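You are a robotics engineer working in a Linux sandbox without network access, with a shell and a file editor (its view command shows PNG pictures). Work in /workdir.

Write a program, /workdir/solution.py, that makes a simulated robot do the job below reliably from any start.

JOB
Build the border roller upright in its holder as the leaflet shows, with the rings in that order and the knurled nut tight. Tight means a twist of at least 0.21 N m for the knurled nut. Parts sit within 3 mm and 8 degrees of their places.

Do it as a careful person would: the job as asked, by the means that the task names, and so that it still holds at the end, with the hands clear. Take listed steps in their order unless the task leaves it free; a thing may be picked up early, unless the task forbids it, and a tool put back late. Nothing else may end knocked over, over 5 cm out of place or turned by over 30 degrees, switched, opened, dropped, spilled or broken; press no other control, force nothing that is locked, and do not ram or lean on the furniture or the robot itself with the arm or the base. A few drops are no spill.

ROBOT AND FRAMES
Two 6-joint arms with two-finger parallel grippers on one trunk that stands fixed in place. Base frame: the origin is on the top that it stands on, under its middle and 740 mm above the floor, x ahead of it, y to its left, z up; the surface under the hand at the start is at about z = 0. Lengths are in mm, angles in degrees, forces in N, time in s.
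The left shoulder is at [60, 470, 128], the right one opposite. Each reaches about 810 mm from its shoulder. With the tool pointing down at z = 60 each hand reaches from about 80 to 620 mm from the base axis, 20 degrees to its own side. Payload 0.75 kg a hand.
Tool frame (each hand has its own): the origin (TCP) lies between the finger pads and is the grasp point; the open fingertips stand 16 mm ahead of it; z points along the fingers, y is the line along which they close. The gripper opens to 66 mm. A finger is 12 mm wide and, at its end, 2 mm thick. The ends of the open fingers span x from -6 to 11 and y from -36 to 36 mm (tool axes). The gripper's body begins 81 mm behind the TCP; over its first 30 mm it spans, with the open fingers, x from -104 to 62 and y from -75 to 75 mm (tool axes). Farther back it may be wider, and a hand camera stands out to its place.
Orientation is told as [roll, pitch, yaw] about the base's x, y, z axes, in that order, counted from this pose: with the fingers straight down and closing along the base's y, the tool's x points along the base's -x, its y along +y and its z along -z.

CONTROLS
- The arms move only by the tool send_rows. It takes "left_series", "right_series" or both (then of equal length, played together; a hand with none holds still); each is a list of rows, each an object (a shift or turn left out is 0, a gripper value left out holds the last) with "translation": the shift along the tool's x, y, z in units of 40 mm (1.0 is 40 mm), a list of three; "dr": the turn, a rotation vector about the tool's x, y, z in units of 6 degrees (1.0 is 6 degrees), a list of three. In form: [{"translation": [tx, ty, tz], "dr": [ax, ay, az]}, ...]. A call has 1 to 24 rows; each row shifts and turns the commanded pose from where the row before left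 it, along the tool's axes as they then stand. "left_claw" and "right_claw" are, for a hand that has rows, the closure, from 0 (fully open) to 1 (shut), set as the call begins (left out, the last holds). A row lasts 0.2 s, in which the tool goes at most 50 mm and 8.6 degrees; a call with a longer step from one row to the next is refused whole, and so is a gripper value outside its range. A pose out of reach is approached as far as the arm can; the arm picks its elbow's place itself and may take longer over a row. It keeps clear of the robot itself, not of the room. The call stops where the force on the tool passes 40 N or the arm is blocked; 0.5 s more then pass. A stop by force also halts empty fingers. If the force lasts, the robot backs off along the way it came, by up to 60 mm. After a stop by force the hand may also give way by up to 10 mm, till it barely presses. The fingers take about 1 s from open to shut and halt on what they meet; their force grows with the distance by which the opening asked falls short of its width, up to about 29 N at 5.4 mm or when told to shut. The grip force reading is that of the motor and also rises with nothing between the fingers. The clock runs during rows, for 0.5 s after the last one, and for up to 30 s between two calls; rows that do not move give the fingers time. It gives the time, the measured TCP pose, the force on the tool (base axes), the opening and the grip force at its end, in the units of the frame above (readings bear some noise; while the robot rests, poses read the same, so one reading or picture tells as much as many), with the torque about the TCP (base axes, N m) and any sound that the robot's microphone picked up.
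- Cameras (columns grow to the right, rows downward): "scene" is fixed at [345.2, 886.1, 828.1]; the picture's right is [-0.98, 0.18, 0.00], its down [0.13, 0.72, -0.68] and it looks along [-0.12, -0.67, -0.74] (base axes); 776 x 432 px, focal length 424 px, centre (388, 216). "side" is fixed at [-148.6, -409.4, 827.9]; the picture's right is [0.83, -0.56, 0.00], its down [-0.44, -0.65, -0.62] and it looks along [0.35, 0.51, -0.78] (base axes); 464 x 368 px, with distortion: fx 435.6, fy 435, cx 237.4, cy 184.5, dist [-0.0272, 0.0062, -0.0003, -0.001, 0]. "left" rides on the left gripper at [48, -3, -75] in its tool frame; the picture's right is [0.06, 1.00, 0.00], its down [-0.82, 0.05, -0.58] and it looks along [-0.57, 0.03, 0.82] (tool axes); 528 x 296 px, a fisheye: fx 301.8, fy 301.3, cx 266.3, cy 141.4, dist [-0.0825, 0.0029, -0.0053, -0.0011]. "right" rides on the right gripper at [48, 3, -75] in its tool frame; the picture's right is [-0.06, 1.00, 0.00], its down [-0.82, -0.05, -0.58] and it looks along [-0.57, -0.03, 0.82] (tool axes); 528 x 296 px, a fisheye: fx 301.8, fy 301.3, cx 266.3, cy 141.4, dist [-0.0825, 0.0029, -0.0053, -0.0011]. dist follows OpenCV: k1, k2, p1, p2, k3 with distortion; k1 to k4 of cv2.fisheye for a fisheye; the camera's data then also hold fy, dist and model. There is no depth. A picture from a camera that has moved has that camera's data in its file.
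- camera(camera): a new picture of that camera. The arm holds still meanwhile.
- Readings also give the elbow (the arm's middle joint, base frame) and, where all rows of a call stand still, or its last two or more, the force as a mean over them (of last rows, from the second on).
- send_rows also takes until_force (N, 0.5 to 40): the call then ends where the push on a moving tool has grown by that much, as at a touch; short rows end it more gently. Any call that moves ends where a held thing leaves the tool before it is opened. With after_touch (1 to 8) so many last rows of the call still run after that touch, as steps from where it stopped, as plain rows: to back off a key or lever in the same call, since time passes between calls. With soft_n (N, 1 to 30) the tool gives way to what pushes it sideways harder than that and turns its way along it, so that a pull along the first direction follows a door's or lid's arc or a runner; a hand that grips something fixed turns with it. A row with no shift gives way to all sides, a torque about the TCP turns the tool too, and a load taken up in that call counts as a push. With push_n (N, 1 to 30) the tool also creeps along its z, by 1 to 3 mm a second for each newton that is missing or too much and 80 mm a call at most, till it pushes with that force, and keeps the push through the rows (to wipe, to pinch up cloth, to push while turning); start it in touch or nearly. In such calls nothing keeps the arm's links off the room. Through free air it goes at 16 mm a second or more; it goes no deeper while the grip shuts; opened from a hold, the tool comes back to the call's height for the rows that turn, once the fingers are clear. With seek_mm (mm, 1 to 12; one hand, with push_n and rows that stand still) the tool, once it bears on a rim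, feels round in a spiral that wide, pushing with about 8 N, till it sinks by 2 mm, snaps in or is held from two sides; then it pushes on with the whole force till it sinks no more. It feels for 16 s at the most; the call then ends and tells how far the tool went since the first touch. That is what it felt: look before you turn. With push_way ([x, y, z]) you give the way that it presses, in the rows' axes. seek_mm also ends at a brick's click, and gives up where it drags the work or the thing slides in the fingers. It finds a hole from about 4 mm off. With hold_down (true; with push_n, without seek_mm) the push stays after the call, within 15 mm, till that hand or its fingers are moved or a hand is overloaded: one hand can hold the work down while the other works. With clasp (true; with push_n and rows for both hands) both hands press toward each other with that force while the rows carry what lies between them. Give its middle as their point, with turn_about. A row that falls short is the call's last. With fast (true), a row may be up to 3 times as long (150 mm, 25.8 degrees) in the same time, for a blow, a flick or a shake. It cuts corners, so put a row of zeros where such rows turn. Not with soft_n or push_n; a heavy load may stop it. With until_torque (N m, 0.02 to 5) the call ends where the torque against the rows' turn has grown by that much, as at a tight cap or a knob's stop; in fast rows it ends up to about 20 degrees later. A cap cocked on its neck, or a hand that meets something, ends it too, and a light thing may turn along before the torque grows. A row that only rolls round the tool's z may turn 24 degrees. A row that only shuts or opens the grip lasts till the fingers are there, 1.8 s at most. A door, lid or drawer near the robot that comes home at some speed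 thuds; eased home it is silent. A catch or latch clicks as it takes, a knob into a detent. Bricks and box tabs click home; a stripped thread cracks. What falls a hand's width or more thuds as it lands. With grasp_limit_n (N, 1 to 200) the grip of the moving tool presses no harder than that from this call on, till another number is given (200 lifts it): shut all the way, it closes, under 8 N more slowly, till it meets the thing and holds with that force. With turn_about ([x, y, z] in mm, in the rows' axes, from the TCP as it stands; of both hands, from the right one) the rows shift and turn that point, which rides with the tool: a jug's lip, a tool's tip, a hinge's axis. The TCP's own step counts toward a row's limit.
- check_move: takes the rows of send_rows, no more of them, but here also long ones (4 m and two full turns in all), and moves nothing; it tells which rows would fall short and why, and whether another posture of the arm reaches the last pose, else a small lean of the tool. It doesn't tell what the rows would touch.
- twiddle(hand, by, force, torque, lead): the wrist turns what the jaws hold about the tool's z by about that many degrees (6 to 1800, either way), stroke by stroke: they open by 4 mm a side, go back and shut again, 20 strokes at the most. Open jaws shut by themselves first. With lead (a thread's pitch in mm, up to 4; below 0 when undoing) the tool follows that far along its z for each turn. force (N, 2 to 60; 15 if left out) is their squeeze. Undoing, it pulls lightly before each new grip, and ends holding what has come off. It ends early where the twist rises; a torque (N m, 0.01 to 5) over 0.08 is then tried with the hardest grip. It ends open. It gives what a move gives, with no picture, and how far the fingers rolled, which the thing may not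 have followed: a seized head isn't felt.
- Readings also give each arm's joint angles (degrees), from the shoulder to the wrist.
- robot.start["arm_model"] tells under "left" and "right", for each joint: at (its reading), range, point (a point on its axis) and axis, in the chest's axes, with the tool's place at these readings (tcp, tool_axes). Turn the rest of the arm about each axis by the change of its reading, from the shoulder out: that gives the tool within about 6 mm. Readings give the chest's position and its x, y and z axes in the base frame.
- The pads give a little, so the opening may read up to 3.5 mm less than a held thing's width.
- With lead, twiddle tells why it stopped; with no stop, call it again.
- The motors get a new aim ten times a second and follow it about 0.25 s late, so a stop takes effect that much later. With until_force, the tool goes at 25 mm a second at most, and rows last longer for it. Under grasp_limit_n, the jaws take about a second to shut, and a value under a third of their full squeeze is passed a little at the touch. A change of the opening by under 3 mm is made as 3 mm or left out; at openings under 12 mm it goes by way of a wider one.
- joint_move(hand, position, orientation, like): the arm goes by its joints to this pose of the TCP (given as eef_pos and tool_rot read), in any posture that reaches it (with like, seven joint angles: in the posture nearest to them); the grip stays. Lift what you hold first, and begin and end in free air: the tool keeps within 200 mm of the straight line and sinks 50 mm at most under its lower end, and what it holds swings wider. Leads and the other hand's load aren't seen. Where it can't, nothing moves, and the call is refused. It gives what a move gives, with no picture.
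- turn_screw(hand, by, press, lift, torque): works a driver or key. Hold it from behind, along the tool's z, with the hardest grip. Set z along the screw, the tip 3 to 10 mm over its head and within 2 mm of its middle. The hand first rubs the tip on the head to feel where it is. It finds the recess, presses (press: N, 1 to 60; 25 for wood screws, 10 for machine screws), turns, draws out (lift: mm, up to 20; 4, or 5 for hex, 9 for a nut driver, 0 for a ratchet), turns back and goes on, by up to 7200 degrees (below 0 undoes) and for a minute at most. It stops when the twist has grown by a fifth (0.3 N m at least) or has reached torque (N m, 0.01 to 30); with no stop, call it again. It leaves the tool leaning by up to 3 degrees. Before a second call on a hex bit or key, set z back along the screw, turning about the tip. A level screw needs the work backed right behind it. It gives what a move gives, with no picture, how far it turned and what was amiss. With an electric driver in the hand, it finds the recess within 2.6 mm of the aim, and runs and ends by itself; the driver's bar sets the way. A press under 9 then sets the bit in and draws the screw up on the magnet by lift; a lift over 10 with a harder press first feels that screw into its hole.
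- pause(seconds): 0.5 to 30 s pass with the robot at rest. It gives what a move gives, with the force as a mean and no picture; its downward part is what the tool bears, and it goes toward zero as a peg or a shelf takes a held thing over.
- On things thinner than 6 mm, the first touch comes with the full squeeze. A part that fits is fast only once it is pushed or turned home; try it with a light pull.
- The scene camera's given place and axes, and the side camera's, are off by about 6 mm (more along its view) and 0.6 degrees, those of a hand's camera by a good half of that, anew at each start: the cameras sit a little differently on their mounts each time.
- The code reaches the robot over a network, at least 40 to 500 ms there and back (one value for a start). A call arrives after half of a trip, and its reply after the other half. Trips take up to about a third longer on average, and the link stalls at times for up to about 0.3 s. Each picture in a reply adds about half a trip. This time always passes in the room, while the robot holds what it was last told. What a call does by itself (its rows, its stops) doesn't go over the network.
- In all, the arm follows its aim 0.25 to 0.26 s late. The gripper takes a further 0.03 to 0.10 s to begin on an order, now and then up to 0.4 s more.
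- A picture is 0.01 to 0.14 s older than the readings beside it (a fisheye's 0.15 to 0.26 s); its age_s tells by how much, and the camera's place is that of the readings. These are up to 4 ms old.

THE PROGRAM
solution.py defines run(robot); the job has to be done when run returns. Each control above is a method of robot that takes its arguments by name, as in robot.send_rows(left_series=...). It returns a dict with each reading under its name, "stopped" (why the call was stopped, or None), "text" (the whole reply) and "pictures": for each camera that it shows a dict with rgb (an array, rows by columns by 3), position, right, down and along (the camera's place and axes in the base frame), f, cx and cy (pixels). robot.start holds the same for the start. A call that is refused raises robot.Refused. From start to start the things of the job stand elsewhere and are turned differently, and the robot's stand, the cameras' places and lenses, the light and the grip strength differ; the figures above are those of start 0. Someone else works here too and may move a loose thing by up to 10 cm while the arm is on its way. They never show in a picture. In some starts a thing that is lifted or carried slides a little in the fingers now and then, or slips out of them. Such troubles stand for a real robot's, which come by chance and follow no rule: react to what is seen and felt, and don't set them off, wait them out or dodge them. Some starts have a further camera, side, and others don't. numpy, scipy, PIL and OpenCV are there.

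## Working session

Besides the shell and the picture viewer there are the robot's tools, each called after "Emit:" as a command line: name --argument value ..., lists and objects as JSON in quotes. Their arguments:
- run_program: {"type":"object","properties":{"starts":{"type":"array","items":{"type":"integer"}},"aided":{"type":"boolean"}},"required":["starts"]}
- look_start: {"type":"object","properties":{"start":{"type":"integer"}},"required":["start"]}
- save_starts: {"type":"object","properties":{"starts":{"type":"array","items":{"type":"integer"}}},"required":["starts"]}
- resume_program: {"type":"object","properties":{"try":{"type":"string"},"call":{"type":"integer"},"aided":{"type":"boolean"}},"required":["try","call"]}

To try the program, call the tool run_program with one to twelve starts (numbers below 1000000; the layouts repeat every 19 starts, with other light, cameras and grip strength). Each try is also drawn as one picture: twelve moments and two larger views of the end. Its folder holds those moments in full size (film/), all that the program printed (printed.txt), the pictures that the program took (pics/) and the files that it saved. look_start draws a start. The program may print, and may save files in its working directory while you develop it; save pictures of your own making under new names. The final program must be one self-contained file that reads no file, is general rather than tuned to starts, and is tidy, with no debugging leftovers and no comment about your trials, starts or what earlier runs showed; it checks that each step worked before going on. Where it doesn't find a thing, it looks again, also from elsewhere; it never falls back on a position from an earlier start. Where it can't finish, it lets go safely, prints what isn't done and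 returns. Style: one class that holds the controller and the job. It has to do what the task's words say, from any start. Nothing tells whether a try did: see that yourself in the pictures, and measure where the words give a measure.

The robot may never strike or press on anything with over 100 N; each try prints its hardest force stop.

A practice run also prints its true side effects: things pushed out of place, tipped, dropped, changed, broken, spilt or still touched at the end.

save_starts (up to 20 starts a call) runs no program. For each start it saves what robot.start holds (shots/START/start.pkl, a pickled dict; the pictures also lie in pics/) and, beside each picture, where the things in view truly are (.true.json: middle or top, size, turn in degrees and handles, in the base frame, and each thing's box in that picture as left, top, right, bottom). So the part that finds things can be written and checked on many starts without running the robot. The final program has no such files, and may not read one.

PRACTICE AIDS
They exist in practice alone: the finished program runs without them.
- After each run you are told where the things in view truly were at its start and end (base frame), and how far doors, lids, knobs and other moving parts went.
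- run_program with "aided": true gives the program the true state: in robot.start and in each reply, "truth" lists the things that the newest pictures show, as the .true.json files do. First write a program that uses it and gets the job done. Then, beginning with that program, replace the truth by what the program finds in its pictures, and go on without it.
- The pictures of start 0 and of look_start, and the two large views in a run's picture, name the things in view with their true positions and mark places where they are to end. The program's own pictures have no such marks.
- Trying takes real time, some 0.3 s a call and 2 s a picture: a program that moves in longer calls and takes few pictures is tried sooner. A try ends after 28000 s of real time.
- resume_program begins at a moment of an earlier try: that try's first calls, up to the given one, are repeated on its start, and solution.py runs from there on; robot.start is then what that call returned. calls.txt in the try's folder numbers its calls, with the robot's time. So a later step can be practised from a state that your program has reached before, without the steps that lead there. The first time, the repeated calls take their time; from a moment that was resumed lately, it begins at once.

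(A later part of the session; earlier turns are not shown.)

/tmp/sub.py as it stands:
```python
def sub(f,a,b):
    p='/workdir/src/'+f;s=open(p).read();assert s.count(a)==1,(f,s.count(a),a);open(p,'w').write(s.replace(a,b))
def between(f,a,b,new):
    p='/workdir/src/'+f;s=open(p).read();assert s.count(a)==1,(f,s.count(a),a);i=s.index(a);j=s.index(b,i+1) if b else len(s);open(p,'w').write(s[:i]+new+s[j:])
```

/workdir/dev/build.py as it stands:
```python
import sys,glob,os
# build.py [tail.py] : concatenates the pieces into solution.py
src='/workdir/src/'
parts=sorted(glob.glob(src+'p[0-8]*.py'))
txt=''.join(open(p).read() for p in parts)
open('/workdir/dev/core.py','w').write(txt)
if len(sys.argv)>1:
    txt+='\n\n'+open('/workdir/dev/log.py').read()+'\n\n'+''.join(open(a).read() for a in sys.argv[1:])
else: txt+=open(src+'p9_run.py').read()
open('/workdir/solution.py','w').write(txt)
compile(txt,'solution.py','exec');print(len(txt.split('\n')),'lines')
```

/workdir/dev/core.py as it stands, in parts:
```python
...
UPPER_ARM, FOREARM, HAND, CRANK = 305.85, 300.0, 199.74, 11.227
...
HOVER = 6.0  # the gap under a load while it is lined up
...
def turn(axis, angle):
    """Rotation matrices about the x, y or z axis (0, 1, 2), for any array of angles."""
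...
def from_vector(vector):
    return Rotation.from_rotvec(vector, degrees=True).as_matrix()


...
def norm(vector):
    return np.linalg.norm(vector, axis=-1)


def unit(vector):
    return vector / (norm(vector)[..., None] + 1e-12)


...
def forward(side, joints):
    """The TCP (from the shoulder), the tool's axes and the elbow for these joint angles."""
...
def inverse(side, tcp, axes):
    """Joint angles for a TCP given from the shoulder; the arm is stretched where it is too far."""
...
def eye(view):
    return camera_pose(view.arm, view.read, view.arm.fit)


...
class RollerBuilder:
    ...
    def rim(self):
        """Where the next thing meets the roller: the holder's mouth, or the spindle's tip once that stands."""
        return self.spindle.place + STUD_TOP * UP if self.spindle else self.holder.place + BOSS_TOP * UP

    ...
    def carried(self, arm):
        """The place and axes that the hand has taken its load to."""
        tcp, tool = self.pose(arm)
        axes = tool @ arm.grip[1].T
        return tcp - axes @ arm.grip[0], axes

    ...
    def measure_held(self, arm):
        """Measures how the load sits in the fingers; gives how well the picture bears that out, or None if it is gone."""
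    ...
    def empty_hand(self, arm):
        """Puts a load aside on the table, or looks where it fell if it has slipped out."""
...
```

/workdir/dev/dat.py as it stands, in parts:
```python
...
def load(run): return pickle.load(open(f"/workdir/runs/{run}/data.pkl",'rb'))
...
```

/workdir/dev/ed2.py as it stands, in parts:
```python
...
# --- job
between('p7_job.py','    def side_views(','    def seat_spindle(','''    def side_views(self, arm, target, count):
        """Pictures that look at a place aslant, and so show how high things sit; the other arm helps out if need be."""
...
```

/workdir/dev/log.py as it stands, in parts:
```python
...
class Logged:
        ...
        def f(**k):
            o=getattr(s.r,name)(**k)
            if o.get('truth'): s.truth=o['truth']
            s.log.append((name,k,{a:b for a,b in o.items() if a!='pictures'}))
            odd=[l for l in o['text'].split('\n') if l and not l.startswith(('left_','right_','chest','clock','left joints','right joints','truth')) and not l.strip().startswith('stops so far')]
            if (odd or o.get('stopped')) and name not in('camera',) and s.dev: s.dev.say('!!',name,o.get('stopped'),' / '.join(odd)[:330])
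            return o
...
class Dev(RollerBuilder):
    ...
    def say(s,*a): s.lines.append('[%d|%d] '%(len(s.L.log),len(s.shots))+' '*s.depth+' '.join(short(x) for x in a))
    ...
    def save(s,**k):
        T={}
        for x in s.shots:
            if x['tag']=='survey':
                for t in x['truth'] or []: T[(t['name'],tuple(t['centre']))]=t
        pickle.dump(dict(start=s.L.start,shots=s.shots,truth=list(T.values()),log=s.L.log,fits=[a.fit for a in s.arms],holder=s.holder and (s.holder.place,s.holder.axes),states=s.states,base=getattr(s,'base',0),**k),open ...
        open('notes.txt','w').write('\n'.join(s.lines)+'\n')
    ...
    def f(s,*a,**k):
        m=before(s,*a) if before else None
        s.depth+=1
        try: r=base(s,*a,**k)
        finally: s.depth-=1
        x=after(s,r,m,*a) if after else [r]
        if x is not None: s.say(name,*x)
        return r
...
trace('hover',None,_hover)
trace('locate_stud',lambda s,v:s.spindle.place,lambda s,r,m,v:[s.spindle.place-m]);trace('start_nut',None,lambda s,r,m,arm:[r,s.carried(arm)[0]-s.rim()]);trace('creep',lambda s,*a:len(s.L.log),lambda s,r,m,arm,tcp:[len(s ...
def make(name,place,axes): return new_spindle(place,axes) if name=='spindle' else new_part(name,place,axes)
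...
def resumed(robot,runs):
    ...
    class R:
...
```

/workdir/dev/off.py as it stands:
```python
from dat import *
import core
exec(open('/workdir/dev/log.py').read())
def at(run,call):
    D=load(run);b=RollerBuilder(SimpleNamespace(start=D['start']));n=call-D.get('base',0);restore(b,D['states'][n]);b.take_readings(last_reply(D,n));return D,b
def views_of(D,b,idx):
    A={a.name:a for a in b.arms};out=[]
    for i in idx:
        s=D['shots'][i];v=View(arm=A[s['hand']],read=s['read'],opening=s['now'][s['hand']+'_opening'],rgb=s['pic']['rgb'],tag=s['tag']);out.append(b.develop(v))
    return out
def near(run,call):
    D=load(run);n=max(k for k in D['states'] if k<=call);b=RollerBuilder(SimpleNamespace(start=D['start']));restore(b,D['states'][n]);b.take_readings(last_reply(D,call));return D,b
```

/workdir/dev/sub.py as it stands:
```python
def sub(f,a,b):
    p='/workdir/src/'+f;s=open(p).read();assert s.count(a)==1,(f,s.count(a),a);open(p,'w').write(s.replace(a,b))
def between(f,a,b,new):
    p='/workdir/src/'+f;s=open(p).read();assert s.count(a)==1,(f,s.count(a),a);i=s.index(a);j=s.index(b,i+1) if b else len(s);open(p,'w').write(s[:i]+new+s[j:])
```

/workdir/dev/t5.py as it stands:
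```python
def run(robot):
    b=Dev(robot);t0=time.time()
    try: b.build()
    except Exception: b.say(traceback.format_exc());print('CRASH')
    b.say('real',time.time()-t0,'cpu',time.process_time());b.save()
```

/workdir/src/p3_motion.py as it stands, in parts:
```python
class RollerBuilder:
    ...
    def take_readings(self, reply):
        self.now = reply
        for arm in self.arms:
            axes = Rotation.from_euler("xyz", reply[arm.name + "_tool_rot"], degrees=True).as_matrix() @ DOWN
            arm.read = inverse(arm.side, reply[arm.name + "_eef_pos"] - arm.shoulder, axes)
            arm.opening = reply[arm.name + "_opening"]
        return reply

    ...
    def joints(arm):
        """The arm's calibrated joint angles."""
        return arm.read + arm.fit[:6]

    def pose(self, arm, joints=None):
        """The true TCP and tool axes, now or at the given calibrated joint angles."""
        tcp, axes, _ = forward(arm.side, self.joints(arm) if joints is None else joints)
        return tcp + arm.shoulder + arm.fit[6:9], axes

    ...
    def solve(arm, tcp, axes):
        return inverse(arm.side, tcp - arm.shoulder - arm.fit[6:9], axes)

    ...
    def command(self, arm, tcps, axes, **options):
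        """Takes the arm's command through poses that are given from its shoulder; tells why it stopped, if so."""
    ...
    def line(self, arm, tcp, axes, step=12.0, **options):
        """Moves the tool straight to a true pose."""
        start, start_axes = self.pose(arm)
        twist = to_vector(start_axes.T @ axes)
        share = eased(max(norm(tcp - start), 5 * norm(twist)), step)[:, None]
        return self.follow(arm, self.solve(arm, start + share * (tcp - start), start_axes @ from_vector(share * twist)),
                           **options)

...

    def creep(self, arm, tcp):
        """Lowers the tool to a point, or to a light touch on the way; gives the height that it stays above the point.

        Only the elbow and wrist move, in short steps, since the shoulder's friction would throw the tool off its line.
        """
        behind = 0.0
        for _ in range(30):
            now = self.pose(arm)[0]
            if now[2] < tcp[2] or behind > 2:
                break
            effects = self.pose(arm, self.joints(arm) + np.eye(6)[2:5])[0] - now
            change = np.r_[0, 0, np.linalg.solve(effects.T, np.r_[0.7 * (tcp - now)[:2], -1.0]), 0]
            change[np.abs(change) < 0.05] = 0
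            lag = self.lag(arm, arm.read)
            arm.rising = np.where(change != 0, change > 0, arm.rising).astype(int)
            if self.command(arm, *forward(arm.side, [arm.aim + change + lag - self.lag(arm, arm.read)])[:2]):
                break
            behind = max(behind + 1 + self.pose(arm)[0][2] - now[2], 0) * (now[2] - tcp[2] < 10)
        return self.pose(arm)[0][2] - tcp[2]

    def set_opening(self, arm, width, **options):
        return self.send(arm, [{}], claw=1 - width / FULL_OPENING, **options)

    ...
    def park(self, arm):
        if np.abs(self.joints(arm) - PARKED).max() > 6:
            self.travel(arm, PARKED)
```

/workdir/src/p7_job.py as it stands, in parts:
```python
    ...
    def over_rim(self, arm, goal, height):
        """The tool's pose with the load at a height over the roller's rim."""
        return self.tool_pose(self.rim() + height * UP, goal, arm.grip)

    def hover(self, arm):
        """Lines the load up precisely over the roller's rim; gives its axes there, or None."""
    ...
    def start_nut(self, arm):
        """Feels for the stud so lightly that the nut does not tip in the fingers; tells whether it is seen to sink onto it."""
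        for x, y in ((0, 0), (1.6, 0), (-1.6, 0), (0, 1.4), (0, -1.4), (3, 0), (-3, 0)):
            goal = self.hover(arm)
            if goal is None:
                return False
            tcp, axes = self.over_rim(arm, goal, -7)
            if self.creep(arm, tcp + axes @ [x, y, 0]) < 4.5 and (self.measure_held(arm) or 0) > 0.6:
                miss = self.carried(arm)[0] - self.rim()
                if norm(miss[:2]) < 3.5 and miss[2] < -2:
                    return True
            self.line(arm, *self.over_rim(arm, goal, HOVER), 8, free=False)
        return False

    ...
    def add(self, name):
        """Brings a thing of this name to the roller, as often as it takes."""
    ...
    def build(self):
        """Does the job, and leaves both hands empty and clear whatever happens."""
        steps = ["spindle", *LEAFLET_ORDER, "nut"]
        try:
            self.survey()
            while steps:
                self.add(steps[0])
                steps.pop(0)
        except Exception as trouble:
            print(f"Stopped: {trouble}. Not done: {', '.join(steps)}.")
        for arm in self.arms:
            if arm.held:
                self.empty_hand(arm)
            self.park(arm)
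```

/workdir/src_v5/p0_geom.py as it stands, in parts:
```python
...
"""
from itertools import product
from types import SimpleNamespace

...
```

```bash
cd /workdir/dev; cat > z2.py <<'EOF'
from off import *
import sys
def taus(a,o):
    tcp,ax,el=forward(a.side,a.read);y=turn(2,a.side*a.read[0])[:,1];F=np.array(o[a.name+'_ft_force']);T=np.array(o[a.name+'_torque'])
    return np.array([np.cross(y,(tcp-p)/1000)@F+y@T for p in (0*el,el,tcp-HAND*ax[:,2])])
run=sys.argv[1];n0=int(sys.argv[2]);n1=int(sys.argv[3])
D=load(run);n=max(k for k in D['states'] if k<=n0);D,b=near(run,n)
a=[a for a in b.arms if a.held][0];p,R=forward(a.side,a.aim)[:2]
for i,(nm,k,o) in list(enumerate(D['log']))[n:n1]:
    if 'left_tool_rot' in o:
        b.take_readings(o);rows=k.get(a.name+'_series',[])
        for r in rows: p=p+R@np.array(r.get('translation',[0,0,0]))*40;R=R@from_vector(np.array(r.get('dr',[0,0,0]))*6)
        aim=inverse(a.side,p,R)
        print(i+1,len(rows),'z %.1f'%b.pose(a)[0][2],'aim',aim[1:5],'lead',(aim-a.read)[1:5],'tau',taus(a,o))
EOF
python3 z2.py 020_start37 9 64
```

```text
10 1 z 191.1 aim [20.4 65.9  0.5 89.5] lead [-2.3  0.5 -0.2 -0.4] tau [ 1.1 -0.3 -0.9]
11 1 z 191.3 aim [20.4 66.1  0.5 89.2] lead [-2.2  0.6 -0.2 -0.7] tau [ 0.5 -1.5 -1.5]
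12 1 z 190.4 aim [20.4 66.3  0.5 88.9] lead [-2.2  0.7 -0.3 -0.3] tau [-0.5 -3.9 -2.9]
13 1 z 188.1 aim [20.4 66.5  0.3 89.3] lead [-2.1  0.3 -0.2  0.3] tau [-0.2 -4.1 -3.5]
14 1 z 188.1 aim [20.4 66.7  0.3 88.7] lead [-2.1  0.5 -0.2 -0.3] tau [ 0.9 -1.7 -1.8]
15 1 z 188.2 aim [20.4 66.9  0.3 88.5] lead [-2.2  0.7 -0.1 -0.4] tau [-0.4 -3.3 -2.4]
16 1 z 185.1 aim [20.4 67.1  0.3 88.4] lead [-2.2  0.4 -0.2 -0.1] tau [-0.5 -4.1 -3.1]
17 1 z 184.3 aim [20.4 67.2  0.3 88.2] lead [-2.1  0.3 -0.2 -0. ] tau [-0.8 -4.6 -3.3]
18 1 z 184.0 aim [20.4 67.4  0.3 88. ] lead [-2.1  0.5 -0.2 -0.2] tau [-0.2 -4.  -3.2]
19 1 z 184.0 aim [20.4 67.6  0.3 87.8] lead [-2.1  0.6 -0.1 -0.2] tau [-0.6 -3.4 -2.4]
20 1 z 182.8 aim [20.4 67.8  0.3 87.7] lead [-2.   0.4 -0.1 -0.1] tau [-0.8 -4.6 -3.3]
21 1 z 182.8 aim [20.4 68.   0.3 87.5] lead [-2.   0.6 -0.2 -0.2] tau [-1.1 -3.7 -2.4]
22 1 z 182.8 aim [20.4 68.   0.3 87.5] lead [-2.   0.6 -0.2 -0.2] tau [-0.9 -3.7 -2.5]
24 4 z 190.8 aim [21.8 65.1  0.9 90. ] lead [-1.1 -0.1  0.1  0. ] tau [2.1 4.6 2.7]
25 4 z 194.0 aim [20.3 64.6  0.9 90.4] lead [-2.6  0.  -0.3 -0.1] tau [ 2.3 -0.2 -1.5]
26 1 z 194.2 aim [20.3 64.6  0.9 90.4] lead [-2.6  0.1 -0.3 -0.1] tau [ 1.6 -0.9 -1.8]
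28 4 z 193.1 aim [20.3 65.9  0.7 89.7] lead [-2.5  0.9 -0.2 -0.3] tau [ 0.1 -3.9 -3.3]
29 1 z 191.8 aim [20.2 66.1  0.9 89.7] lead [-2.4  0.7  0.  -0.3] tau [ 0.6 -1.4 -1.8]
30 1 z 192.1 aim [20.2 66.2  1.1 89.1] lead [-2.4  0.9 -0.3 -0.8] tau [ 0.8 -1.  -1.2]
31 1 z 190.6 aim [20.2 66.4  1.1 88.6] lead [-2.4  0.8 -0.2 -0.4] tau [-0.5 -4.2 -3.2]
32 1 z 189.2 aim [20.2 66.6  1.1 88.6] lead [-2.4  0.7 -0.2 -0.2] tau [-0.9 -4.4 -3.2]
33 1 z 187.8 aim [20.2 66.8  1.1 88.5] lead [-2.5  0.7 -0.2 -0.1] tau [-0.4 -4.1 -3.2]
34 1 z 186.1 aim [20.2 67.   1.2 88.4] lead [-2.3  0.4 -0.2  0.1] tau [-0.6 -4.4 -3.3]
35 1 z 185.9 aim [20.2 67.2  1.2 88.2] lead [-2.3  0.5 -0.2 -0. ] tau [-0.4 -4.4 -3.4]
36 1 z 184.5 aim [20.2 67.4  1.2 87.9] lead [-2.3  0.4 -0.2 -0.1] tau [-0.5 -4.6 -3.6]
37 1 z 184.6 aim [20.2 67.6  1.2 87.6] lead [-2.2  0.5 -0.2 -0.4] tau [ 0.4 -2.1 -2. ]
38 1 z 184.6 aim [20.2 67.8  1.2 87.2] lead [-2.2  0.7 -0.1 -0.7] tau [-0.2 -2.5 -1.9]
39 1 z 184.7 aim [20.2 67.8  1.2 87.2] lead [-2.2  0.7 -0.1 -0.7] tau [ 0.1 -2.4 -1.9]
41 4 z 189.5 aim [22.  65.   0.7 90.4] lead [-0.8 -0.6 -0.6  0.5] tau [1.5 4.5 2.9]
42 4 z 191.7 aim [22.  64.6  0.7 90.8] lead [-0.8 -0.5 -0.5  0.2] tau [2.1 4.5 2.6]
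43 1 z 191.7 aim [22.  64.6  0.7 90.8] lead [-0.9 -0.5 -0.5  0.2] tau [1.8 4.3 2.6]
45 4 z 190.2 aim [20.4 65.9  1.  89.8] lead [-2.5  0.5  0.  -0.4] tau [ 1.4 -0.8 -1.7]
46 1 z 191.3 aim [20.4 65.9  1.2 89.6] lead [-2.3  0.4 -0.1 -0.2] tau [-0.4 -4.6 -3.6]
47 1 z 190.9 aim [20.4 66.1  0.9 89.6] lead [-2.3  0.6 -0.2 -0.2] tau [ 0.4 -2.9 -2.8]
48 1 z 189.3 aim [20.4 66.2  1.2 90.1] lead [-2.2  0.2  0.1  0.3] tau [-0.  -4.2 -3.7]
49 1 z 188.7 aim [20.4 66.4  1.3 89.4] lead [-2.1  0.2 -0.2 -0.1] tau [-0.5 -4.5 -3.4]
50 1 z 188.6 aim [20.4 66.6  0.9 89.1] lead [-2.   0.3 -0.3 -0.2] tau [ 0.3 -2.3 -2.1]
51 1 z 188.6 aim [20.4 66.8  1.2 88.9] lead [-2.   0.5  0.  -0.4] tau [-0.7 -3.5 -2.4]
52 1 z 188.7 aim [20.4 67.   1.3 88.7] lead [-2.1  0.7  0.  -0.6] tau [-0.2 -2.9 -2.2]
53 1 z 187.0 aim [20.4 67.2  1.3 88.5] lead [-2.   0.5  0.1 -0.3] tau [-0.2 -3.6 -2.8]
54 1 z 186.5 aim [20.4 67.4  1.5 88.4] lead [-2.1  0.7 -0.3 -0.5] tau [-0.5 -3.7 -2.8]
55 1 z 183.3 aim [20.4 67.6  1.  88.2] lead [-2.1  0.3 -0.5  0.1] tau [-0.4 -3.9 -2.9]
56 1 z 183.3 aim [20.4 67.8  0.9 88.1] lead [-2.   0.4 -0.6 -0. ] tau [-0.2 -3.4 -2.6]
57 1 z 183.2 aim [20.4 68.   0.8 88. ] lead [-2.   0.5 -0.5 -0.2] tau [ 1.  -0.3 -1. ]
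58 1 z 183.3 aim [20.4 68.2  1.1 87.8] lead [-2.   0.8 -0.1 -0.4] tau [-0.5 -2.2 -1.6]
59 1 z 183.3 aim [20.4 68.2  1.1 87.8] lead [-2.   0.8 -0.1 -0.4] tau [-0.1 -1.7 -1.3]
61 4 z 189.8 aim [22.1 64.7  0.6 90.4] lead [-0.7 -0.9 -0.5  0.6] tau [2.2 5.  3. ]
62 4 z 191.8 aim [22.1 64.2  0.6 90.8] lead [-0.6 -0.9 -0.6  0.5] tau [1.7 4.4 2.7]
63 1 z 191.9 aim [22.1 64.2  0.6 90.8] lead [-0.6 -0.9 -0.5  0.5] tau [1.8 4.3 2.6]
```

```bash
cd /workdir/dev; cat > z3.py <<'EOF'
from off import *
import sys,re,os
np.set_printoptions(precision=1)
def push(a,o):
    tcp,ax,el=forward(a.side,a.read);y=turn(2,a.side*a.read[0])[:,1]
    return unit(np.cross(tcp-HAND*ax[:,2]-el,y))@o[a.name+'_ft_force']
for run in sys.argv[1:]:
    D=load(run);L=open(f'/workdir/runs/{run}/notes.txt').read();out=[]
    for n in map(int,re.findall(r'\[(\d+)\|\d+\] +hover True',L)):
        _,b=at(run,n);a=[a for a in b.arms if a.held][0]
        if a.held.name=='spindle': continue
        v=[]
        for i in range(n+1,n+(3 if a.held.name=='nut' else 2)):
            o=D['log'][i-1][2];b.take_readings(o);v.append('%.1f(%.1f)'%(push(a,o),(b.carried(a)[0]-b.rim())[2]))
        out.append(('NUT q%s '%a.read[1:3] if a.held.name=='nut' else a.name[0])+' '.join(v))
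    print(run,*out)
D,b=near('020_start37',10);a=[a for a in b.arms if a.held][0];s=''
for i,(n,k,o) in enumerate(D['log']):
    if 'left_tool_rot' in o:
        b.take_readings(o);s+=('%.1f(%.0f) '%(push(a,o),b.pose(a)[0][2]) if len(k['left_series'])==1 else '|')
    else: s+='\n'
print(s)
EOF
python3 z3.py 018_start25 018_start29 018_start31 018_start32 018_start33 018_start34 018_start35 018_start36 018_start37
```

```text
018_start25 r2.1(-8.0) l2.8(-9.0) r3.0(-8.7) r0.9(-8.6) l-1.3(-9.8) r2.2(-9.2) r-0.1(-9.1) l1.8(-6.8) r1.0(-7.9) NUT q[43.6 30.5] -0.4(-5.0) 1.0(-5.0)
018_start29 l2.3(-7.6) l2.6(-6.4) r2.3(-8.8) r3.3(-9.9) l1.0(-8.8) l0.4(-8.4) r2.8(-8.9) l2.4(-7.9) r2.7(-10.0) NUT q[44.2 31.6] -0.4(-5.6) 1.0(-5.6)
018_start31 r3.7(-9.4) r5.0(-9.5) r3.6(-6.7) r3.8(-9.3) r5.1(-9.4) r3.6(-8.8) r5.1(-8.9) l1.1(-9.1) r4.2(-10.9) NUT q[21.  70.9] 5.3(-2.8) 4.7(-5.6)
018_start32 l3.8(-10.6) l5.2(-9.9) l3.5(-9.0) r2.0(-9.7) l2.9(-8.4) l4.4(-11.3) l3.6(-11.0) l2.3(-10.6) l3.9(-9.0) NUT q[19.7 72.4] 12.0(-7.2) 13.7(-7.4)
018_start33 r4.4(-9.2) l1.2(-8.6) r3.4(-8.7) r3.5(-8.2) l0.4(-4.0) r3.4(-6.0) l0.9(-9.4) r2.8(-10.7) r3.9(-8.5) NUT q[23.9 66.3] 3.8(-3.0) 4.0(-5.6)
018_start34 l4.0(-10.7) l4.2(-8.6) l3.9(-9.5) r-2.5(-8.3) r2.3(-5.2) l4.8(-12.0) l5.0(-9.2) l4.1(-6.9) r1.7(-8.1) NUT q[19.2 73.5] 6.1(-5.9) 9.0(-6.0)
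018_start35 r1.6(-10.0) l3.5(-10.4) l3.8(-8.0) r2.4(-8.6) l3.8(-8.2) r2.8(-9.1) r1.3(-4.1) l3.1(-8.3) r1.1(-10.2) NUT q[22.2 68.9] 6.7(-5.7) 11.2(-5.9)
018_start36 r2.2(-9.3) l2.0(-8.7) l1.1(-8.9) r2.6(-8.3) l3.9(-7.8) r0.8(-8.4) r-5.5(-6.5) l2.3(-9.6) r0.2(-8.8) NUT q[43.1 32.9] -0.9(-5.3) 3.3(-5.3)
018_start37 l5.5(-9.2) l3.3(-8.3) l4.7(-8.8) r0.8(-6.3) l3.8(-7.0) r1.8(-8.8) r-0.4(-8.9) l5.0(-7.6) l3.4(-7.9) NUT q[23.4 66.6] 7.3(-3.4) 12.3(-5.0)
|-5.4(192) 
|1.1(190) |-7.4(193) 
|-1.9(191) 0.0(191) 3.1(190) 1.9(188) -0.5(188) 2.9(188) 3.4(185) 4.2(184) 2.9(184) 3.2(184) 4.3(183) 4.3(183) 4.0(183) 
||-2.9(194) 
|-1.2(192) -0.6(192) 3.4(191) 4.1(189) 3.1(188) 3.7(186) 3.3(186) 3.4(185) 0.5(185) 2.2(185) 1.4(185) 
||-5.7(192) 
|3.4(191) 0.3(191) 1.6(189) 3.5(189) 0.6(189) 3.4(189) 2.3(189) 2.6(187) 3.0(187) 3.3(183) 2.7(183) -2.2(183) 2.0(183) 1.3(183) 
||-5.7(192) 
|3.3(190) 3.4(190) 3.6(188) 3.4(188) -0.4(188) 2.4(188) 2.9(188) 3.7(186) 2.9(184) 3.8(183) 1.5(183) 4.0(183) 3.2(183) 
||-6.6(193) 
|3.7(190) 4.0(189) 4.5(187) 1.2(186) 1.3(186) 4.6(186) 5.2(184) 5.5(184) 7.3(183) 5.4(183) 
||-4.1(194) 
|-5.9(191) 4.2(190) 4.7(189) 4.1(188) 3.8(186) 10.5(184) 9.7(184) 8.2(184) 9.5(183) 9.9(183) 
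||-6.4(193) 
|4.5(186) 0.2(185) 2.9(185) 3.9(184) 4.1(184) 8.6(184) 7.9(184) 
||-4.4(192) 
|1.2(186) -5.6(189) 2.3(190) 2.3(188) 1.8(187) 0.2(187) 2.6(187) 0.8(187) 3.2(184) -1.3(184) 0.5(184) 4.2(182) 0.7(180) -2.9(180) 4.0(180) 3.2(179) 3.6(179) 
||-5.7(189) 
|-6.5(189) 3.8(188) 4.5(185) 3.8(185) 2.2(184) 8.5(184) 13.5(184) 11.8(184) 
||-5.5(191) 
|4.8(187) 3.8(187) 3.9(186) 5.0(186) 2.8(185) 9.4(184) 12.4(184) 13.0(183) 10.0(183) 6.0(183) 
||1.3(189) 
|4.1(185) -7.1(187) 2.3(187) 2.2(186) -1.2(186) 2.8(186) 3.1(185) 4.2(184) -1.2(184) -0.4(184) 1.8(184) 3.9(184) 7.7(184) 8.8(184) 10.0(184) 9.2(184) 9.8(184) 10.2(183) 10.1(183) 11.8(183) 11.7(183) 13.7(183) 13.7(183) 15.1(183) 14.6(183) 15.6(183) 15.8(183) 16.0(181) 13.0(178) 10.9(177) 12.3(176) 12.0(176) 12.3(176) 
|
```

```bash
cd /workdir/dev; cat > /tmp/ed.py <<'EOF'
from sub import *
between('p3_motion.py','    def creep(self','    def set_opening','''    def creep(self, arm, tcp, free):
        """Lowers the tool to a point, or to a light touch on the way; gives the height that it stays above the point.

        Only the elbow and wrist move, in short steps, since the shoulder's friction would throw the tool off its line.
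        Down to `free` above the point nothing can be touched, so the push there is the elbow's own friction.
        """
        friction = 5.0
        for _ in range(int(self.pose(arm)[0][2] - tcp[2]) + 6):
            miss = tcp - self.pose(arm)[0]
            effects = self.pose(arm, self.joints(arm) + np.eye(6)[2:5])[0] - self.pose(arm)[0]
            push = unit(effects[1 + 1] - effects[0]) @ self.now[arm.name + "_ft_force"]
            if -miss[2] > free:
                friction = max(friction, push)
            if miss[2] > 0 or push > friction + 2.5:
                break
            change = np.r_[0, 0, np.linalg.solve(effects.T, np.r_[0.4 * miss[:2], -1.2]), 0]
            change[np.abs(change) < 0.06] = 0
            lag = self.lag(arm, arm.read)
            arm.rising = np.where(change != 0, change > 0, arm.rising).astype(int)
            if self.command(arm, *forward(arm.side, [arm.aim + change + lag - self.lag(arm, arm.read)])[:2]):
                break
        return self.pose(arm)[0][2] - tcp[2]

'''.replace('1 + 1','2'))
sub('p7_job.py','self.creep(arm, tcp + axes @ [x, y, 0]) < 4.5','self.creep(arm, tcp + axes @ [x, y, 0], 10) < 4.5')
EOF
python3 /tmp/ed.py; sed -i "s/lambda s,r,m,arm,tcp:\[len(s.L.log)-m,r,_err/lambda s,r,m,arm,tcp,f:[len(s.L.log)-m,r,_err/" log.py
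cat > t8.py <<'EOF'
def run(robot):
    b=resumed(robot,[('018_start37',466)]);t0=time.time();arm=[a for a in b.arms if a.held][0];b.tag='nut'
    def T(n): return [(x['centre'],x['tilt']) for x in b.L.truth if x['name']==n and x['centre'][2]>60]
    try:
        goal=b.hover(arm)
        for off in ([0,0],[0,0],[0,0],[1.5,0],[-1.5,0],[0,1.5],[0,-1.5],[-1,1],[-1,1],[-1,1],[3,0],[-3,0],[0,3],[0,-3],[0,0],[0,0]):
            goal=b.hover(arm)
            if goal is None: break
            tcp,axes=b.over_rim(arm,goal,-7)
            r=b.creep(arm,tcp+axes@[*off,0],10);b.measure_held(arm)
            b.say('RESULT',off,r,(b.carried(arm)[0]-b.rim())@axes,T('knurled nut'),T('spindle'))
            b.line(arm,*b.over_rim(arm,goal,HOVER),8,free=False)
    except Exception: b.say(traceback.format_exc()[-900:])
    b.say('real',time.time()-t0,'cpu',time.process_time());b.save()
EOF
python3 build.py t8.py
```

```text
1784 lines
```

Emit:
resume_program --try "018_start37" --call 466 --aided true

```text
start 37: the program ran to its end; ended at 1057 s after 322 calls; force stops 0; side effects: wk roller nut is still touched; picture: runs/021_start37/film.png
truly, at the start (base frame, mm): spindle middle [123.0, 288.0, 79.0], turned -101.0 degrees; end disc middle [173.0, -83.0, 5.0], turned 175.0 degrees; dot ring middle [134.0, 139.0, 8.0], turned 111.0 degrees; spacer middle [260.0, -152.0, 5.0], turned 144.0 degrees; diamond ring middle [456.0, -303.0, 8.0], turned -122.0 degrees; spacer middle [412.0, 70.0, 5.0], turned 115.0 degrees; bar ring middle [351.0, -183.0, 8.0], turned 90.0 degrees; spacer middle [348.0, -22.0, 5.0], turned 23.0 degrees; cross ring middle [320.0, 294.0, 8.0], turned -171.0 degrees; end disc middle [206.0, 51.0, 5.0], turned -96.0 degrees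; knurled nut middle [172.0, -322.0, 6.0], turned -87.0 degrees; spindle block middle [360.0, 200.0, 16.0], turned -90.0 degrees; leaflet middle [585.0, 71.0, 133.0], turned -80.0 degrees; sealed dye bottle middle [650.0, -350.0, 55.0], turned -93.0 degrees
truly, at the end (base frame, mm): spindle middle [280.0, 50.0, 89.0], turned -90.0 degrees; end disc middle [279.0, 51.0, 45.0], turned 179.0 degrees; dot ring middle [280.0, 51.0, 58.0], turned 89.0 degrees; spacer middle [279.0, 51.0, 122.0], turned -90.0 degrees; diamond ring middle [279.0, 51.0, 84.0], turned 90.0 degrees; spacer middle [280.0, 50.0, 97.0], turned 90.0 degrees; bar ring middle [279.0, 51.0, 110.0], turned -180.0 degrees; spacer middle [280.0, 51.0, 71.0], turned -1.0 degrees; cross ring middle [279.0, 51.0, 135.0], turned -180.0 degrees; end disc middle [279.0, 51.0, 148.0], turned -89.0 degrees; knurled nut middle [281.0, 49.0, 180.0], turned -11.0 degrees; spindle block middle [360.0, 200.0, 16.0], turned -90.0 degrees; leaflet middle [585.0, 71.0, 133.0], turned -80.0 degrees
```

```bash
cd /workdir; grep -E "RESULT|creep|Trace|Error" runs/021_start37/notes.txt | cut -c1-190
```

```text
[22|2] creep 13 -0.02 [-0.4  0.2 -0. ] F [  6.2 -11.7   2.8]
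[24|3] RESULT (0,0) -0.02 [-1.3  0.8  6.7] (((281.00,50.00,167.00),0)) (((281.00,50.00,89.00),0))
[46|4] creep 16 0.36 [-0.2  0.4  0.4] F [  6.3 -13.    7.5]
[48|5] RESULT (0,0) 0.36 [-0.7  0.8  6.2] (((281.00,50.00,167.00),0)) (((280.00,50.00,89.00),0))
[68|6] creep 15 0.59 [-0.6 -0.3  0.6] F [  7.6 -13.2   7.1]
[70|7] RESULT (0,0) 0.59 [-0.5  0.7  5.9] (((280.00,50.00,167.00),0)) (((280.00,50.00,89.00),0))
[92|8] creep 17 0.87 [-0.3 -0.9  0.9] F [  6.3 -12.    8.7]
[94|9] RESULT (1.50,0) 0.87 [3.7 0.2 4.9] (((280.00,47.00,168.00),1)) (((280.00,49.00,89.00),1))
[110|10] creep 11 1.54 [-0.8 -0.7  1.5] F [  3.6 -10.    9.1]
[112|11] RESULT (-1.50,0) 1.54 [-1.2  0.9  6.3] (((280.00,51.00,167.00),0)) (((280.00,51.00,89.00),0))
[134|12] creep 15 0.60 [0.8 0.6 0.6] F [  7.6 -12.5   8.1]
[136|13] RESULT (0,1.50) 0.60 [-0.6  0.8  5.9] (((280.00,50.00,167.00),0)) (((280.00,50.00,89.00),0))
[152|14] creep 11 0.88 [-1.  -1.4  0.9] F [  5.9 -10.7  11.4]
[154|15] RESULT (0,-1.50) 0.88 [ 1.4 -0.6  5.9] (((281.00,49.00,168.00),1)) (((281.00,50.00,89.00),1))
[171|16] creep 12 0.34 [0.7 0.2 0.3] F [ 3.2 -6.9 11. ]
[173|17] RESULT (-1,1) 0.34 [-1.1  0.8  6.4] (((280.00,50.00,167.00),0)) (((280.00,50.00,89.00),0))
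[190|18] creep 12 0.32 [ 0.6 -0.1  0.3] F [ 2.9 -5.8  8.9]
[192|19] RESULT (-1,1) 0.32 [-0.8  0.2  6.1] (((280.00,50.00,167.00),0)) (((280.00,50.00,89.00),0))
[207|20] creep 10 0.35 [ 0.2 -0.2  0.4] F [  6.4 -12.4  11.1]
[209|21] RESULT (-1,1) 0.35 [-0.4  0.4  6.2] (((279.00,50.00,167.00),0)) (((280.00,50.00,89.00),0))
[224|22] creep 9 8.07 [-0.2 -0.6  8.1] F [  6.7 -14.    8.1]
[226|23] RESULT (3,0) 8.07 [ 2.7  0.5 -0.3] (((280.00,46.00,174.00),3)) (((280.00,50.00,89.00),0))
[245|24] creep 14 0.61 [-0.6 -1.   0.6] F [  6.  -14.3   7.5]
[247|25] RESULT (-3,0) 0.61 [0.4 0.3 4.6] (((280.00,51.00,167.00),0)) (((280.00,51.00,89.00),0))
[256|26] creep 4 8.68 [ 0.1 -0.9  8.7] F [ 3.2 -4.9  8.9]
[258|27] RESULT (0,3) 8.68 [ 0.7  3.3 -1.6] (((277.00,50.00,174.00),1)) (((280.00,50.00,89.00),0))
[273|28] creep 10 8.43 [0.2 0.5 8.4] F [  6.8 -14.2   8.4]
[275|29] RESULT (0,-3) 8.43 [-0.4 -3.6 -1.3] (((284.00,51.00,174.00),2)) (((280.00,50.00,89.00),0))
[294|30] creep 14 1.91 [-0.5 -0.1  1.9] F [  7.5 -14.4   7.9]
[296|31] RESULT (0,0) 1.91 [0.3 0.3 5.1] (((280.00,50.00,167.00),0)) (((280.00,50.00,89.00),0))
[319|32] creep 15 1.87 [-0.4 -0.3  1.9] F [  7.4 -14.5   7.4]
[321|33] RESULT (0,0) 1.87 [-0.7  0.3  5.9] (((280.00,50.00,167.00),0)) (((280.00,50.00,89.00),0))
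```

```bash
cd /workdir/dev; cat > /tmp/ed.py <<'EOF'
from sub import *
sub('p7_job.py','((0, 0), (1.6, 0), (-1.6, 0), (0, 1.4), (0, -1.4), (3, 0), (-3, 0))','((0, 0), (-2, 0), (2, 0), (0, 2), (0, -2), (0, 0))')
sub('p7_job.py','norm(miss[:2]) < 3.5 and','norm(miss[:2]) < 4 and')
EOF
python3 /tmp/ed.py; grep "===== nut" ../runs/018_start28/notes.txt ../runs/018_start37/notes.txt
cat > t6.py <<'EOF'
def run(robot):
    b=resumed(robot,RUNS);t0=time.time()
    try: b.add('nut');[b.park(a) for a in b.arms]
    except Exception: b.say(traceback.format_exc()[-900:])
    b.say('real',time.time()-t0,'cpu',time.process_time());b.save()
EOF
n28=$(grep "===== nut" ../runs/018_start28/notes.txt | sed 's/\[\([0-9]*\)|.*/\1/'); echo "RUNS=[('018_start28',$n28),('018_start37',426)]" > /tmp/runs.py; python3 build.py t6.py /tmp/runs.py; cat /tmp/runs.py
```

```text
../runs/018_start28/notes.txt:[456|84] ===== nut
../runs/018_start37/notes.txt:[426|79] ===== nut
1776 lines
RUNS=[('018_start28',456),('018_start37',426)]
```

Emit:
resume_program --try "018_start28" --call 456 --aided true

```text
start 28: the program ran to its end; ended at 1181 s after 216 calls; force stops 0; side effects: none; picture: runs/022_start28/film.png
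truly, at the start (base frame, mm): spindle middle [419.0, -14.0, 79.0], turned -120.0 degrees; end disc middle [315.0, -434.0, 5.0], turned 23.0 degrees; dot ring middle [421.0, 325.0, 8.0], turned -134.0 degrees; spacer middle [446.0, -278.0, 5.0], turned 94.0 degrees; diamond ring middle [377.0, -221.0, 8.0], turned -110.0 degrees; spacer middle [288.0, 396.0, 5.0], turned -31.0 degrees; bar ring middle [228.0, -13.0, 8.0], turned 72.0 degrees; spacer middle [296.0, 176.0, 5.0], turned -133.0 degrees; cross ring middle [142.0, 47.0, 8.0], turned 35.0 degrees; end disc middle [392.0, -106.0, 5.0], turned 37.0 degrees; knurled nut middle [474.0, -217.0, 6.0], turned -17.0 degrees; spindle block middle [410.0, 150.0, 16.0], turned -90.0 degrees; leaflet middle [629.0, -66.0, 133.0], turned -86.0 degrees; sealed dye bottle middle [700.0, -400.0, 55.0], turned -93.0 degrees
truly, at the end (base frame, mm): spindle middle [330.0, 0.0, 89.0], turned -93.0 degrees; end disc middle [330.0, 0.0, 148.0], turned 177.0 degrees; dot ring middle [330.0, 0.0, 58.0], turned 86.0 degrees; spacer middle [330.0, 0.0, 71.0], turned 87.0 degrees; diamond ring middle [330.0, 0.0, 83.0], turned -4.0 degrees; spacer middle [330.0, 0.0, 122.0], turned 177.0 degrees; bar ring middle [330.0, 0.0, 109.0], turned 87.0 degrees; spacer middle [330.0, 0.0, 96.0], turned 86.0 degrees; cross ring middle [330.0, 0.0, 135.0], turned 177.0 degrees; end disc middle [330.0, 0.0, 45.0], turned 175.0 degrees; knurled nut middle [330.0, 0.0, 159.0], turned -133.0 degrees
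```

Emit:
resume_program --try "018_start37" --call 426 --aided true

```text
start 37: the program ran to its end; ended at 1003 s after 243 calls; force stops 0; side effects: none; picture: runs/023_start37/film.png
truly, at the start (base frame, mm): spindle middle [123.0, 288.0, 79.0], turned -101.0 degrees; end disc middle [173.0, -83.0, 5.0], turned 175.0 degrees; dot ring middle [134.0, 139.0, 8.0], turned 111.0 degrees; spacer middle [260.0, -152.0, 5.0], turned 144.0 degrees; diamond ring middle [456.0, -303.0, 8.0], turned -122.0 degrees; spacer middle [412.0, 70.0, 5.0], turned 115.0 degrees; bar ring middle [351.0, -183.0, 8.0], turned 90.0 degrees; spacer middle [348.0, -22.0, 5.0], turned 23.0 degrees; cross ring middle [320.0, 294.0, 8.0], turned -171.0 degrees; end disc middle [206.0, 51.0, 5.0], turned -96.0 degrees; knurled nut middle [172.0, -322.0, 6.0], turned -87.0 degrees; spindle block middle [360.0, 200.0, 16.0], turned -90.0 degrees; leaflet middle [585.0, 71.0, 133.0], turned -80.0 degrees; sealed dye bottle middle [650.0, -350.0, 55.0], turned -93.0 degrees
truly, at the end (base frame, mm): spindle middle [280.0, 50.0, 89.0], turned -93.0 degrees; end disc middle [280.0, 50.0, 45.0], turned 175.0 degrees; dot ring middle [280.0, 50.0, 58.0], turned 85.0 degrees; spacer middle [280.0, 50.0, 122.0], turned -95.0 degrees; diamond ring middle [280.0, 50.0, 84.0], turned 86.0 degrees; spacer middle [280.0, 50.0, 97.0], turned 85.0 degrees; bar ring middle [280.0, 50.0, 109.0], turned 175.0 degrees; spacer middle [280.0, 50.0, 71.0], turned -5.0 degrees; cross ring middle [280.0, 50.0, 135.0], turned 175.0 degrees; end disc middle [280.0, 50.0, 148.0], turned -94.0 degrees; knurled nut middle [280.0, 50.0, 160.0], turned 108.0 degrees; spindle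 block middle [360.0, 200.0, 16.0], turned -90.0 degrees
```

```bash
cd /workdir; for r in runs/022* runs/023*; do echo $r; grep -v -E " settle | twist " $r/notes.txt | cut -c1-160; done
```

```text
runs/022_start28
[0|0] ===== nut
[0|0]  plan [ 479.2 -216.7    0. ] 3.22 0.7s right lean 0.00 relay None
[3|1]   confirm True 1.00 [-0.2  0.7  0. ] TRUE-EST [-0.8 -0.6  0. ] dyaw -17 tilt 0/0.0
[6|1]   lower 1 z 17.50 [-1.5  0.7  0. ] F [0.  0.4 7. ]
[11|2]   measure_held True 0.92 30.40 moved [-0.7 -1.8 -0.3] tilt [  -0.5   -0.4 -140. ] TRUE-EST [-0.5 -1.4 -0.2] dyaw 27 tilt 1/0.5
[11|2]  pick True
[15|3]      locate_stud [-1.  -0.2  0. ]
[15|3]     measure_held True 1.00 30.40 moved [0.1 0.1 0.3] tilt [-0.1  1.  -0. ] TRUE-EST [ 2.2 -0.   0.6] dyaw 28 tilt 2/3.0
[16|3]    hover True [  59.7   43.8   29.6    0.8  105.4 -150.5]
[25|3]    creep 9 0.61 [0.  0.3 0.6] F [ 9.4 16.8 12.8]
[27|4]     locate_stud [-0.1  0.   0. ]
[27|4]    measure_held True 1.00 30.40 moved [-0.2 -0.1  0.4] tilt [-0.1 -0.   0. ] TRUE-EST [1.5 0.3 1.8] dyaw 28 tilt 1/1.5
[27|4]   start_nut True [-0.2  0.1 -6.8]
[36|4]    stroke (0.06,False)
[41|4]    regrip True [ -1.5  -1.1 172.6] 30.60 33.30
[50|4]    stroke (0.02,False)
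[55|4]    regrip True [ -1.1  -0.7 173.2] 30.60 33.10
[64|4]    stroke (0.04,False)
[72|4]    regrip True [ -1.8  -0.6 177. ] 30.80 32.90
[81|4]    stroke (0.04,False)
[87|4]    regrip True [ -1.4  -0.3 173.3] 30.80 33.20
[96|4]    stroke (0.02,False)
[102|4]    regrip True [ -1.5  -0.6 174.3] 30.40 33.10
[111|4]    stroke (0.04,False)
[119|4]    regrip True [ -2.5  -2.  174.4] 30.80 33.40
[128|4]    stroke (0.02,False)
[132|4]    regrip True [ -2.4   0.1 172.5] 31.00 33.10
[166|4]    stroke (0.24,True)
[175|4]    regrip True [ -0.7  -0.6 174.7] 30.40 33.00
[207|4]    stroke (0.43,False)
[207|4]   tighten (7,0.43)
[208|4]   !! send_rows None right hand out of reach, approached as far as the arm can: row 1 (row 1: the arm is stretched; short by 0.0 mm and 3.0 degrees)
[215|5]    height_over_stack 0.78 views 1 TRUE-EST [ 0.6  0.2 -1.8] dyaw -43 tilt 0/0.0
[215|5]   check_stack True
[215|5]  screw_on True
[216|5] real 682.24 cpu 3.39
runs/023_start37
[0|0] ===== nut
[0|0]  plan [ 168.5 -320.8    0. ] 9.72 2.1s right lean 10.00 relay [150.  40.   0.]
[4|1]   confirm True 1.00 [ 0.6 -0.   0. ] TRUE-EST [-1.2  0.3  0. ] dyaw 3 tilt 0/0.0
[7|1]   lower 1 z 17.82 [-1.4  1.1 -0.7] F [1.3 0.9 8.9]
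[12|2]   measure_held True 0.93 31.00 moved [-0.2  3.2 -0.3] tilt [  8.2   1.1 -49.3] TRUE-EST [-1.2  0.1 -0.1] dyaw 44 tilt 0/1.1
[12|2]  pick True
[15|2]   lower 2 z 15.88 [-1.2  1.   1.1] F [0.1 5.  8.4]
[18|2]  set_down True
[18|2]  plan [150.  40.   0.] 3.03 0.8s left lean 0.00 relay None
[23|3]   confirm True 0.82 [-0.9  2.2  0. ] TRUE-EST [-0.1  0.3  0. ] dyaw 44 tilt 0/0.0
[27|3]   lower 1 z 17.50 [ 0.1  0.4 -0.6] F [0.2 0.  6.6]
[32|4]   measure_held True 0.96 30.70 moved [ 0.3  1.8 -0.3] tilt [ -0.9   1.  -79.2] TRUE-EST [-0.8 -0.8  0.4] dyaw -34 tilt 0/0.9
[32|4]  pick True
[35|5]      locate_stud [1.2 0.  0. ]
[35|5]     measure_held True 0.88 30.70 moved [-0.3 -0.2 -0. ] tilt [ 0.3 -0.6 -0. ] TRUE-EST [-1.5 -1.1  0.6] dyaw -34 tilt 1/0.8
[36|5]    hover True [ 62.6  23.7  64.5   0.   92.3 153. ]
[51|5]    creep 15 0.65 [-0.1  0.2  0.7] F [  7.  -13.2   7.9]
[53|6]     locate_stud [ 0.3 -0.6  0. ]
[53|6]    measure_held True 0.88 30.70 moved [ 0.2  0.1 -0.3] tilt [ 0.2 -1.  -0. ] TRUE-EST [-1.  -0.9  0. ] dyaw -34 tilt 0/0.9
[53|6]   start_nut True [-0.4  0.5 -6. ]
[62|6]    stroke (0.04,False)
[67|6]    regrip True [  0.7  -0.9 174.3] 30.60 23.00
[76|6]    stroke (0.04,False)
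[80|6]    regrip True [  1.6  -0.7 176.3] 30.70 22.80
[89|6]    stroke (0.03,False)
[93|6]    regrip True [  1.6   0.  174. ] 30.60 22.90
[102|6]    stroke (0.04,False)
[106|6]    regrip True [  1.8  -1.3 173.8] 30.90 22.70
[115|6]    stroke (0.03,False)
[120|6]    regrip True [  0.5  -0.8 174.8] 31.00 23.00
[129|6]    stroke (0.03,False)
[132|6]    regrip True [  1.5  -0.7 175.2] 30.70 23.00
[141|6]    stroke (0.06,False)
[144|6]    regrip True [  1.5  -1.2 174.3] 30.70 23.40
[202|6]    stroke (0.29,True)
[205|6]    regrip True [  1.5  -0.7 176.3] 31.00 23.10
[236|6]    stroke (0.24,True)
[236|6]   tighten (7,0.29)
[242|7]    height_over_stack -1.21 views 1 TRUE-EST [-1.3  0.3  1.2] dyaw 18 tilt 0/0.0
[242|7]   check_stack True
[242|7]  screw_on True
[243|7] real 719.91 cpu 5.94
```

```bash
cd /workdir/dev; cat > /tmp/ed.py <<'EOF'
from sub import *
sub('p7_job.py','''            if arm.held:
                self.empty_hand(arm)
            self.park(arm)
''','''            with suppress(self.robot.Refused):
                if arm.held:
                    self.empty_hand(arm)
                self.park(arm)
''')
sub('p0_geom.py','from itertools import product\n','from contextlib import suppress\nfrom itertools import product\n')
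EOF
python3 /tmp/ed.py; python3 build.py t5.py
```

```text
1777 lines
```

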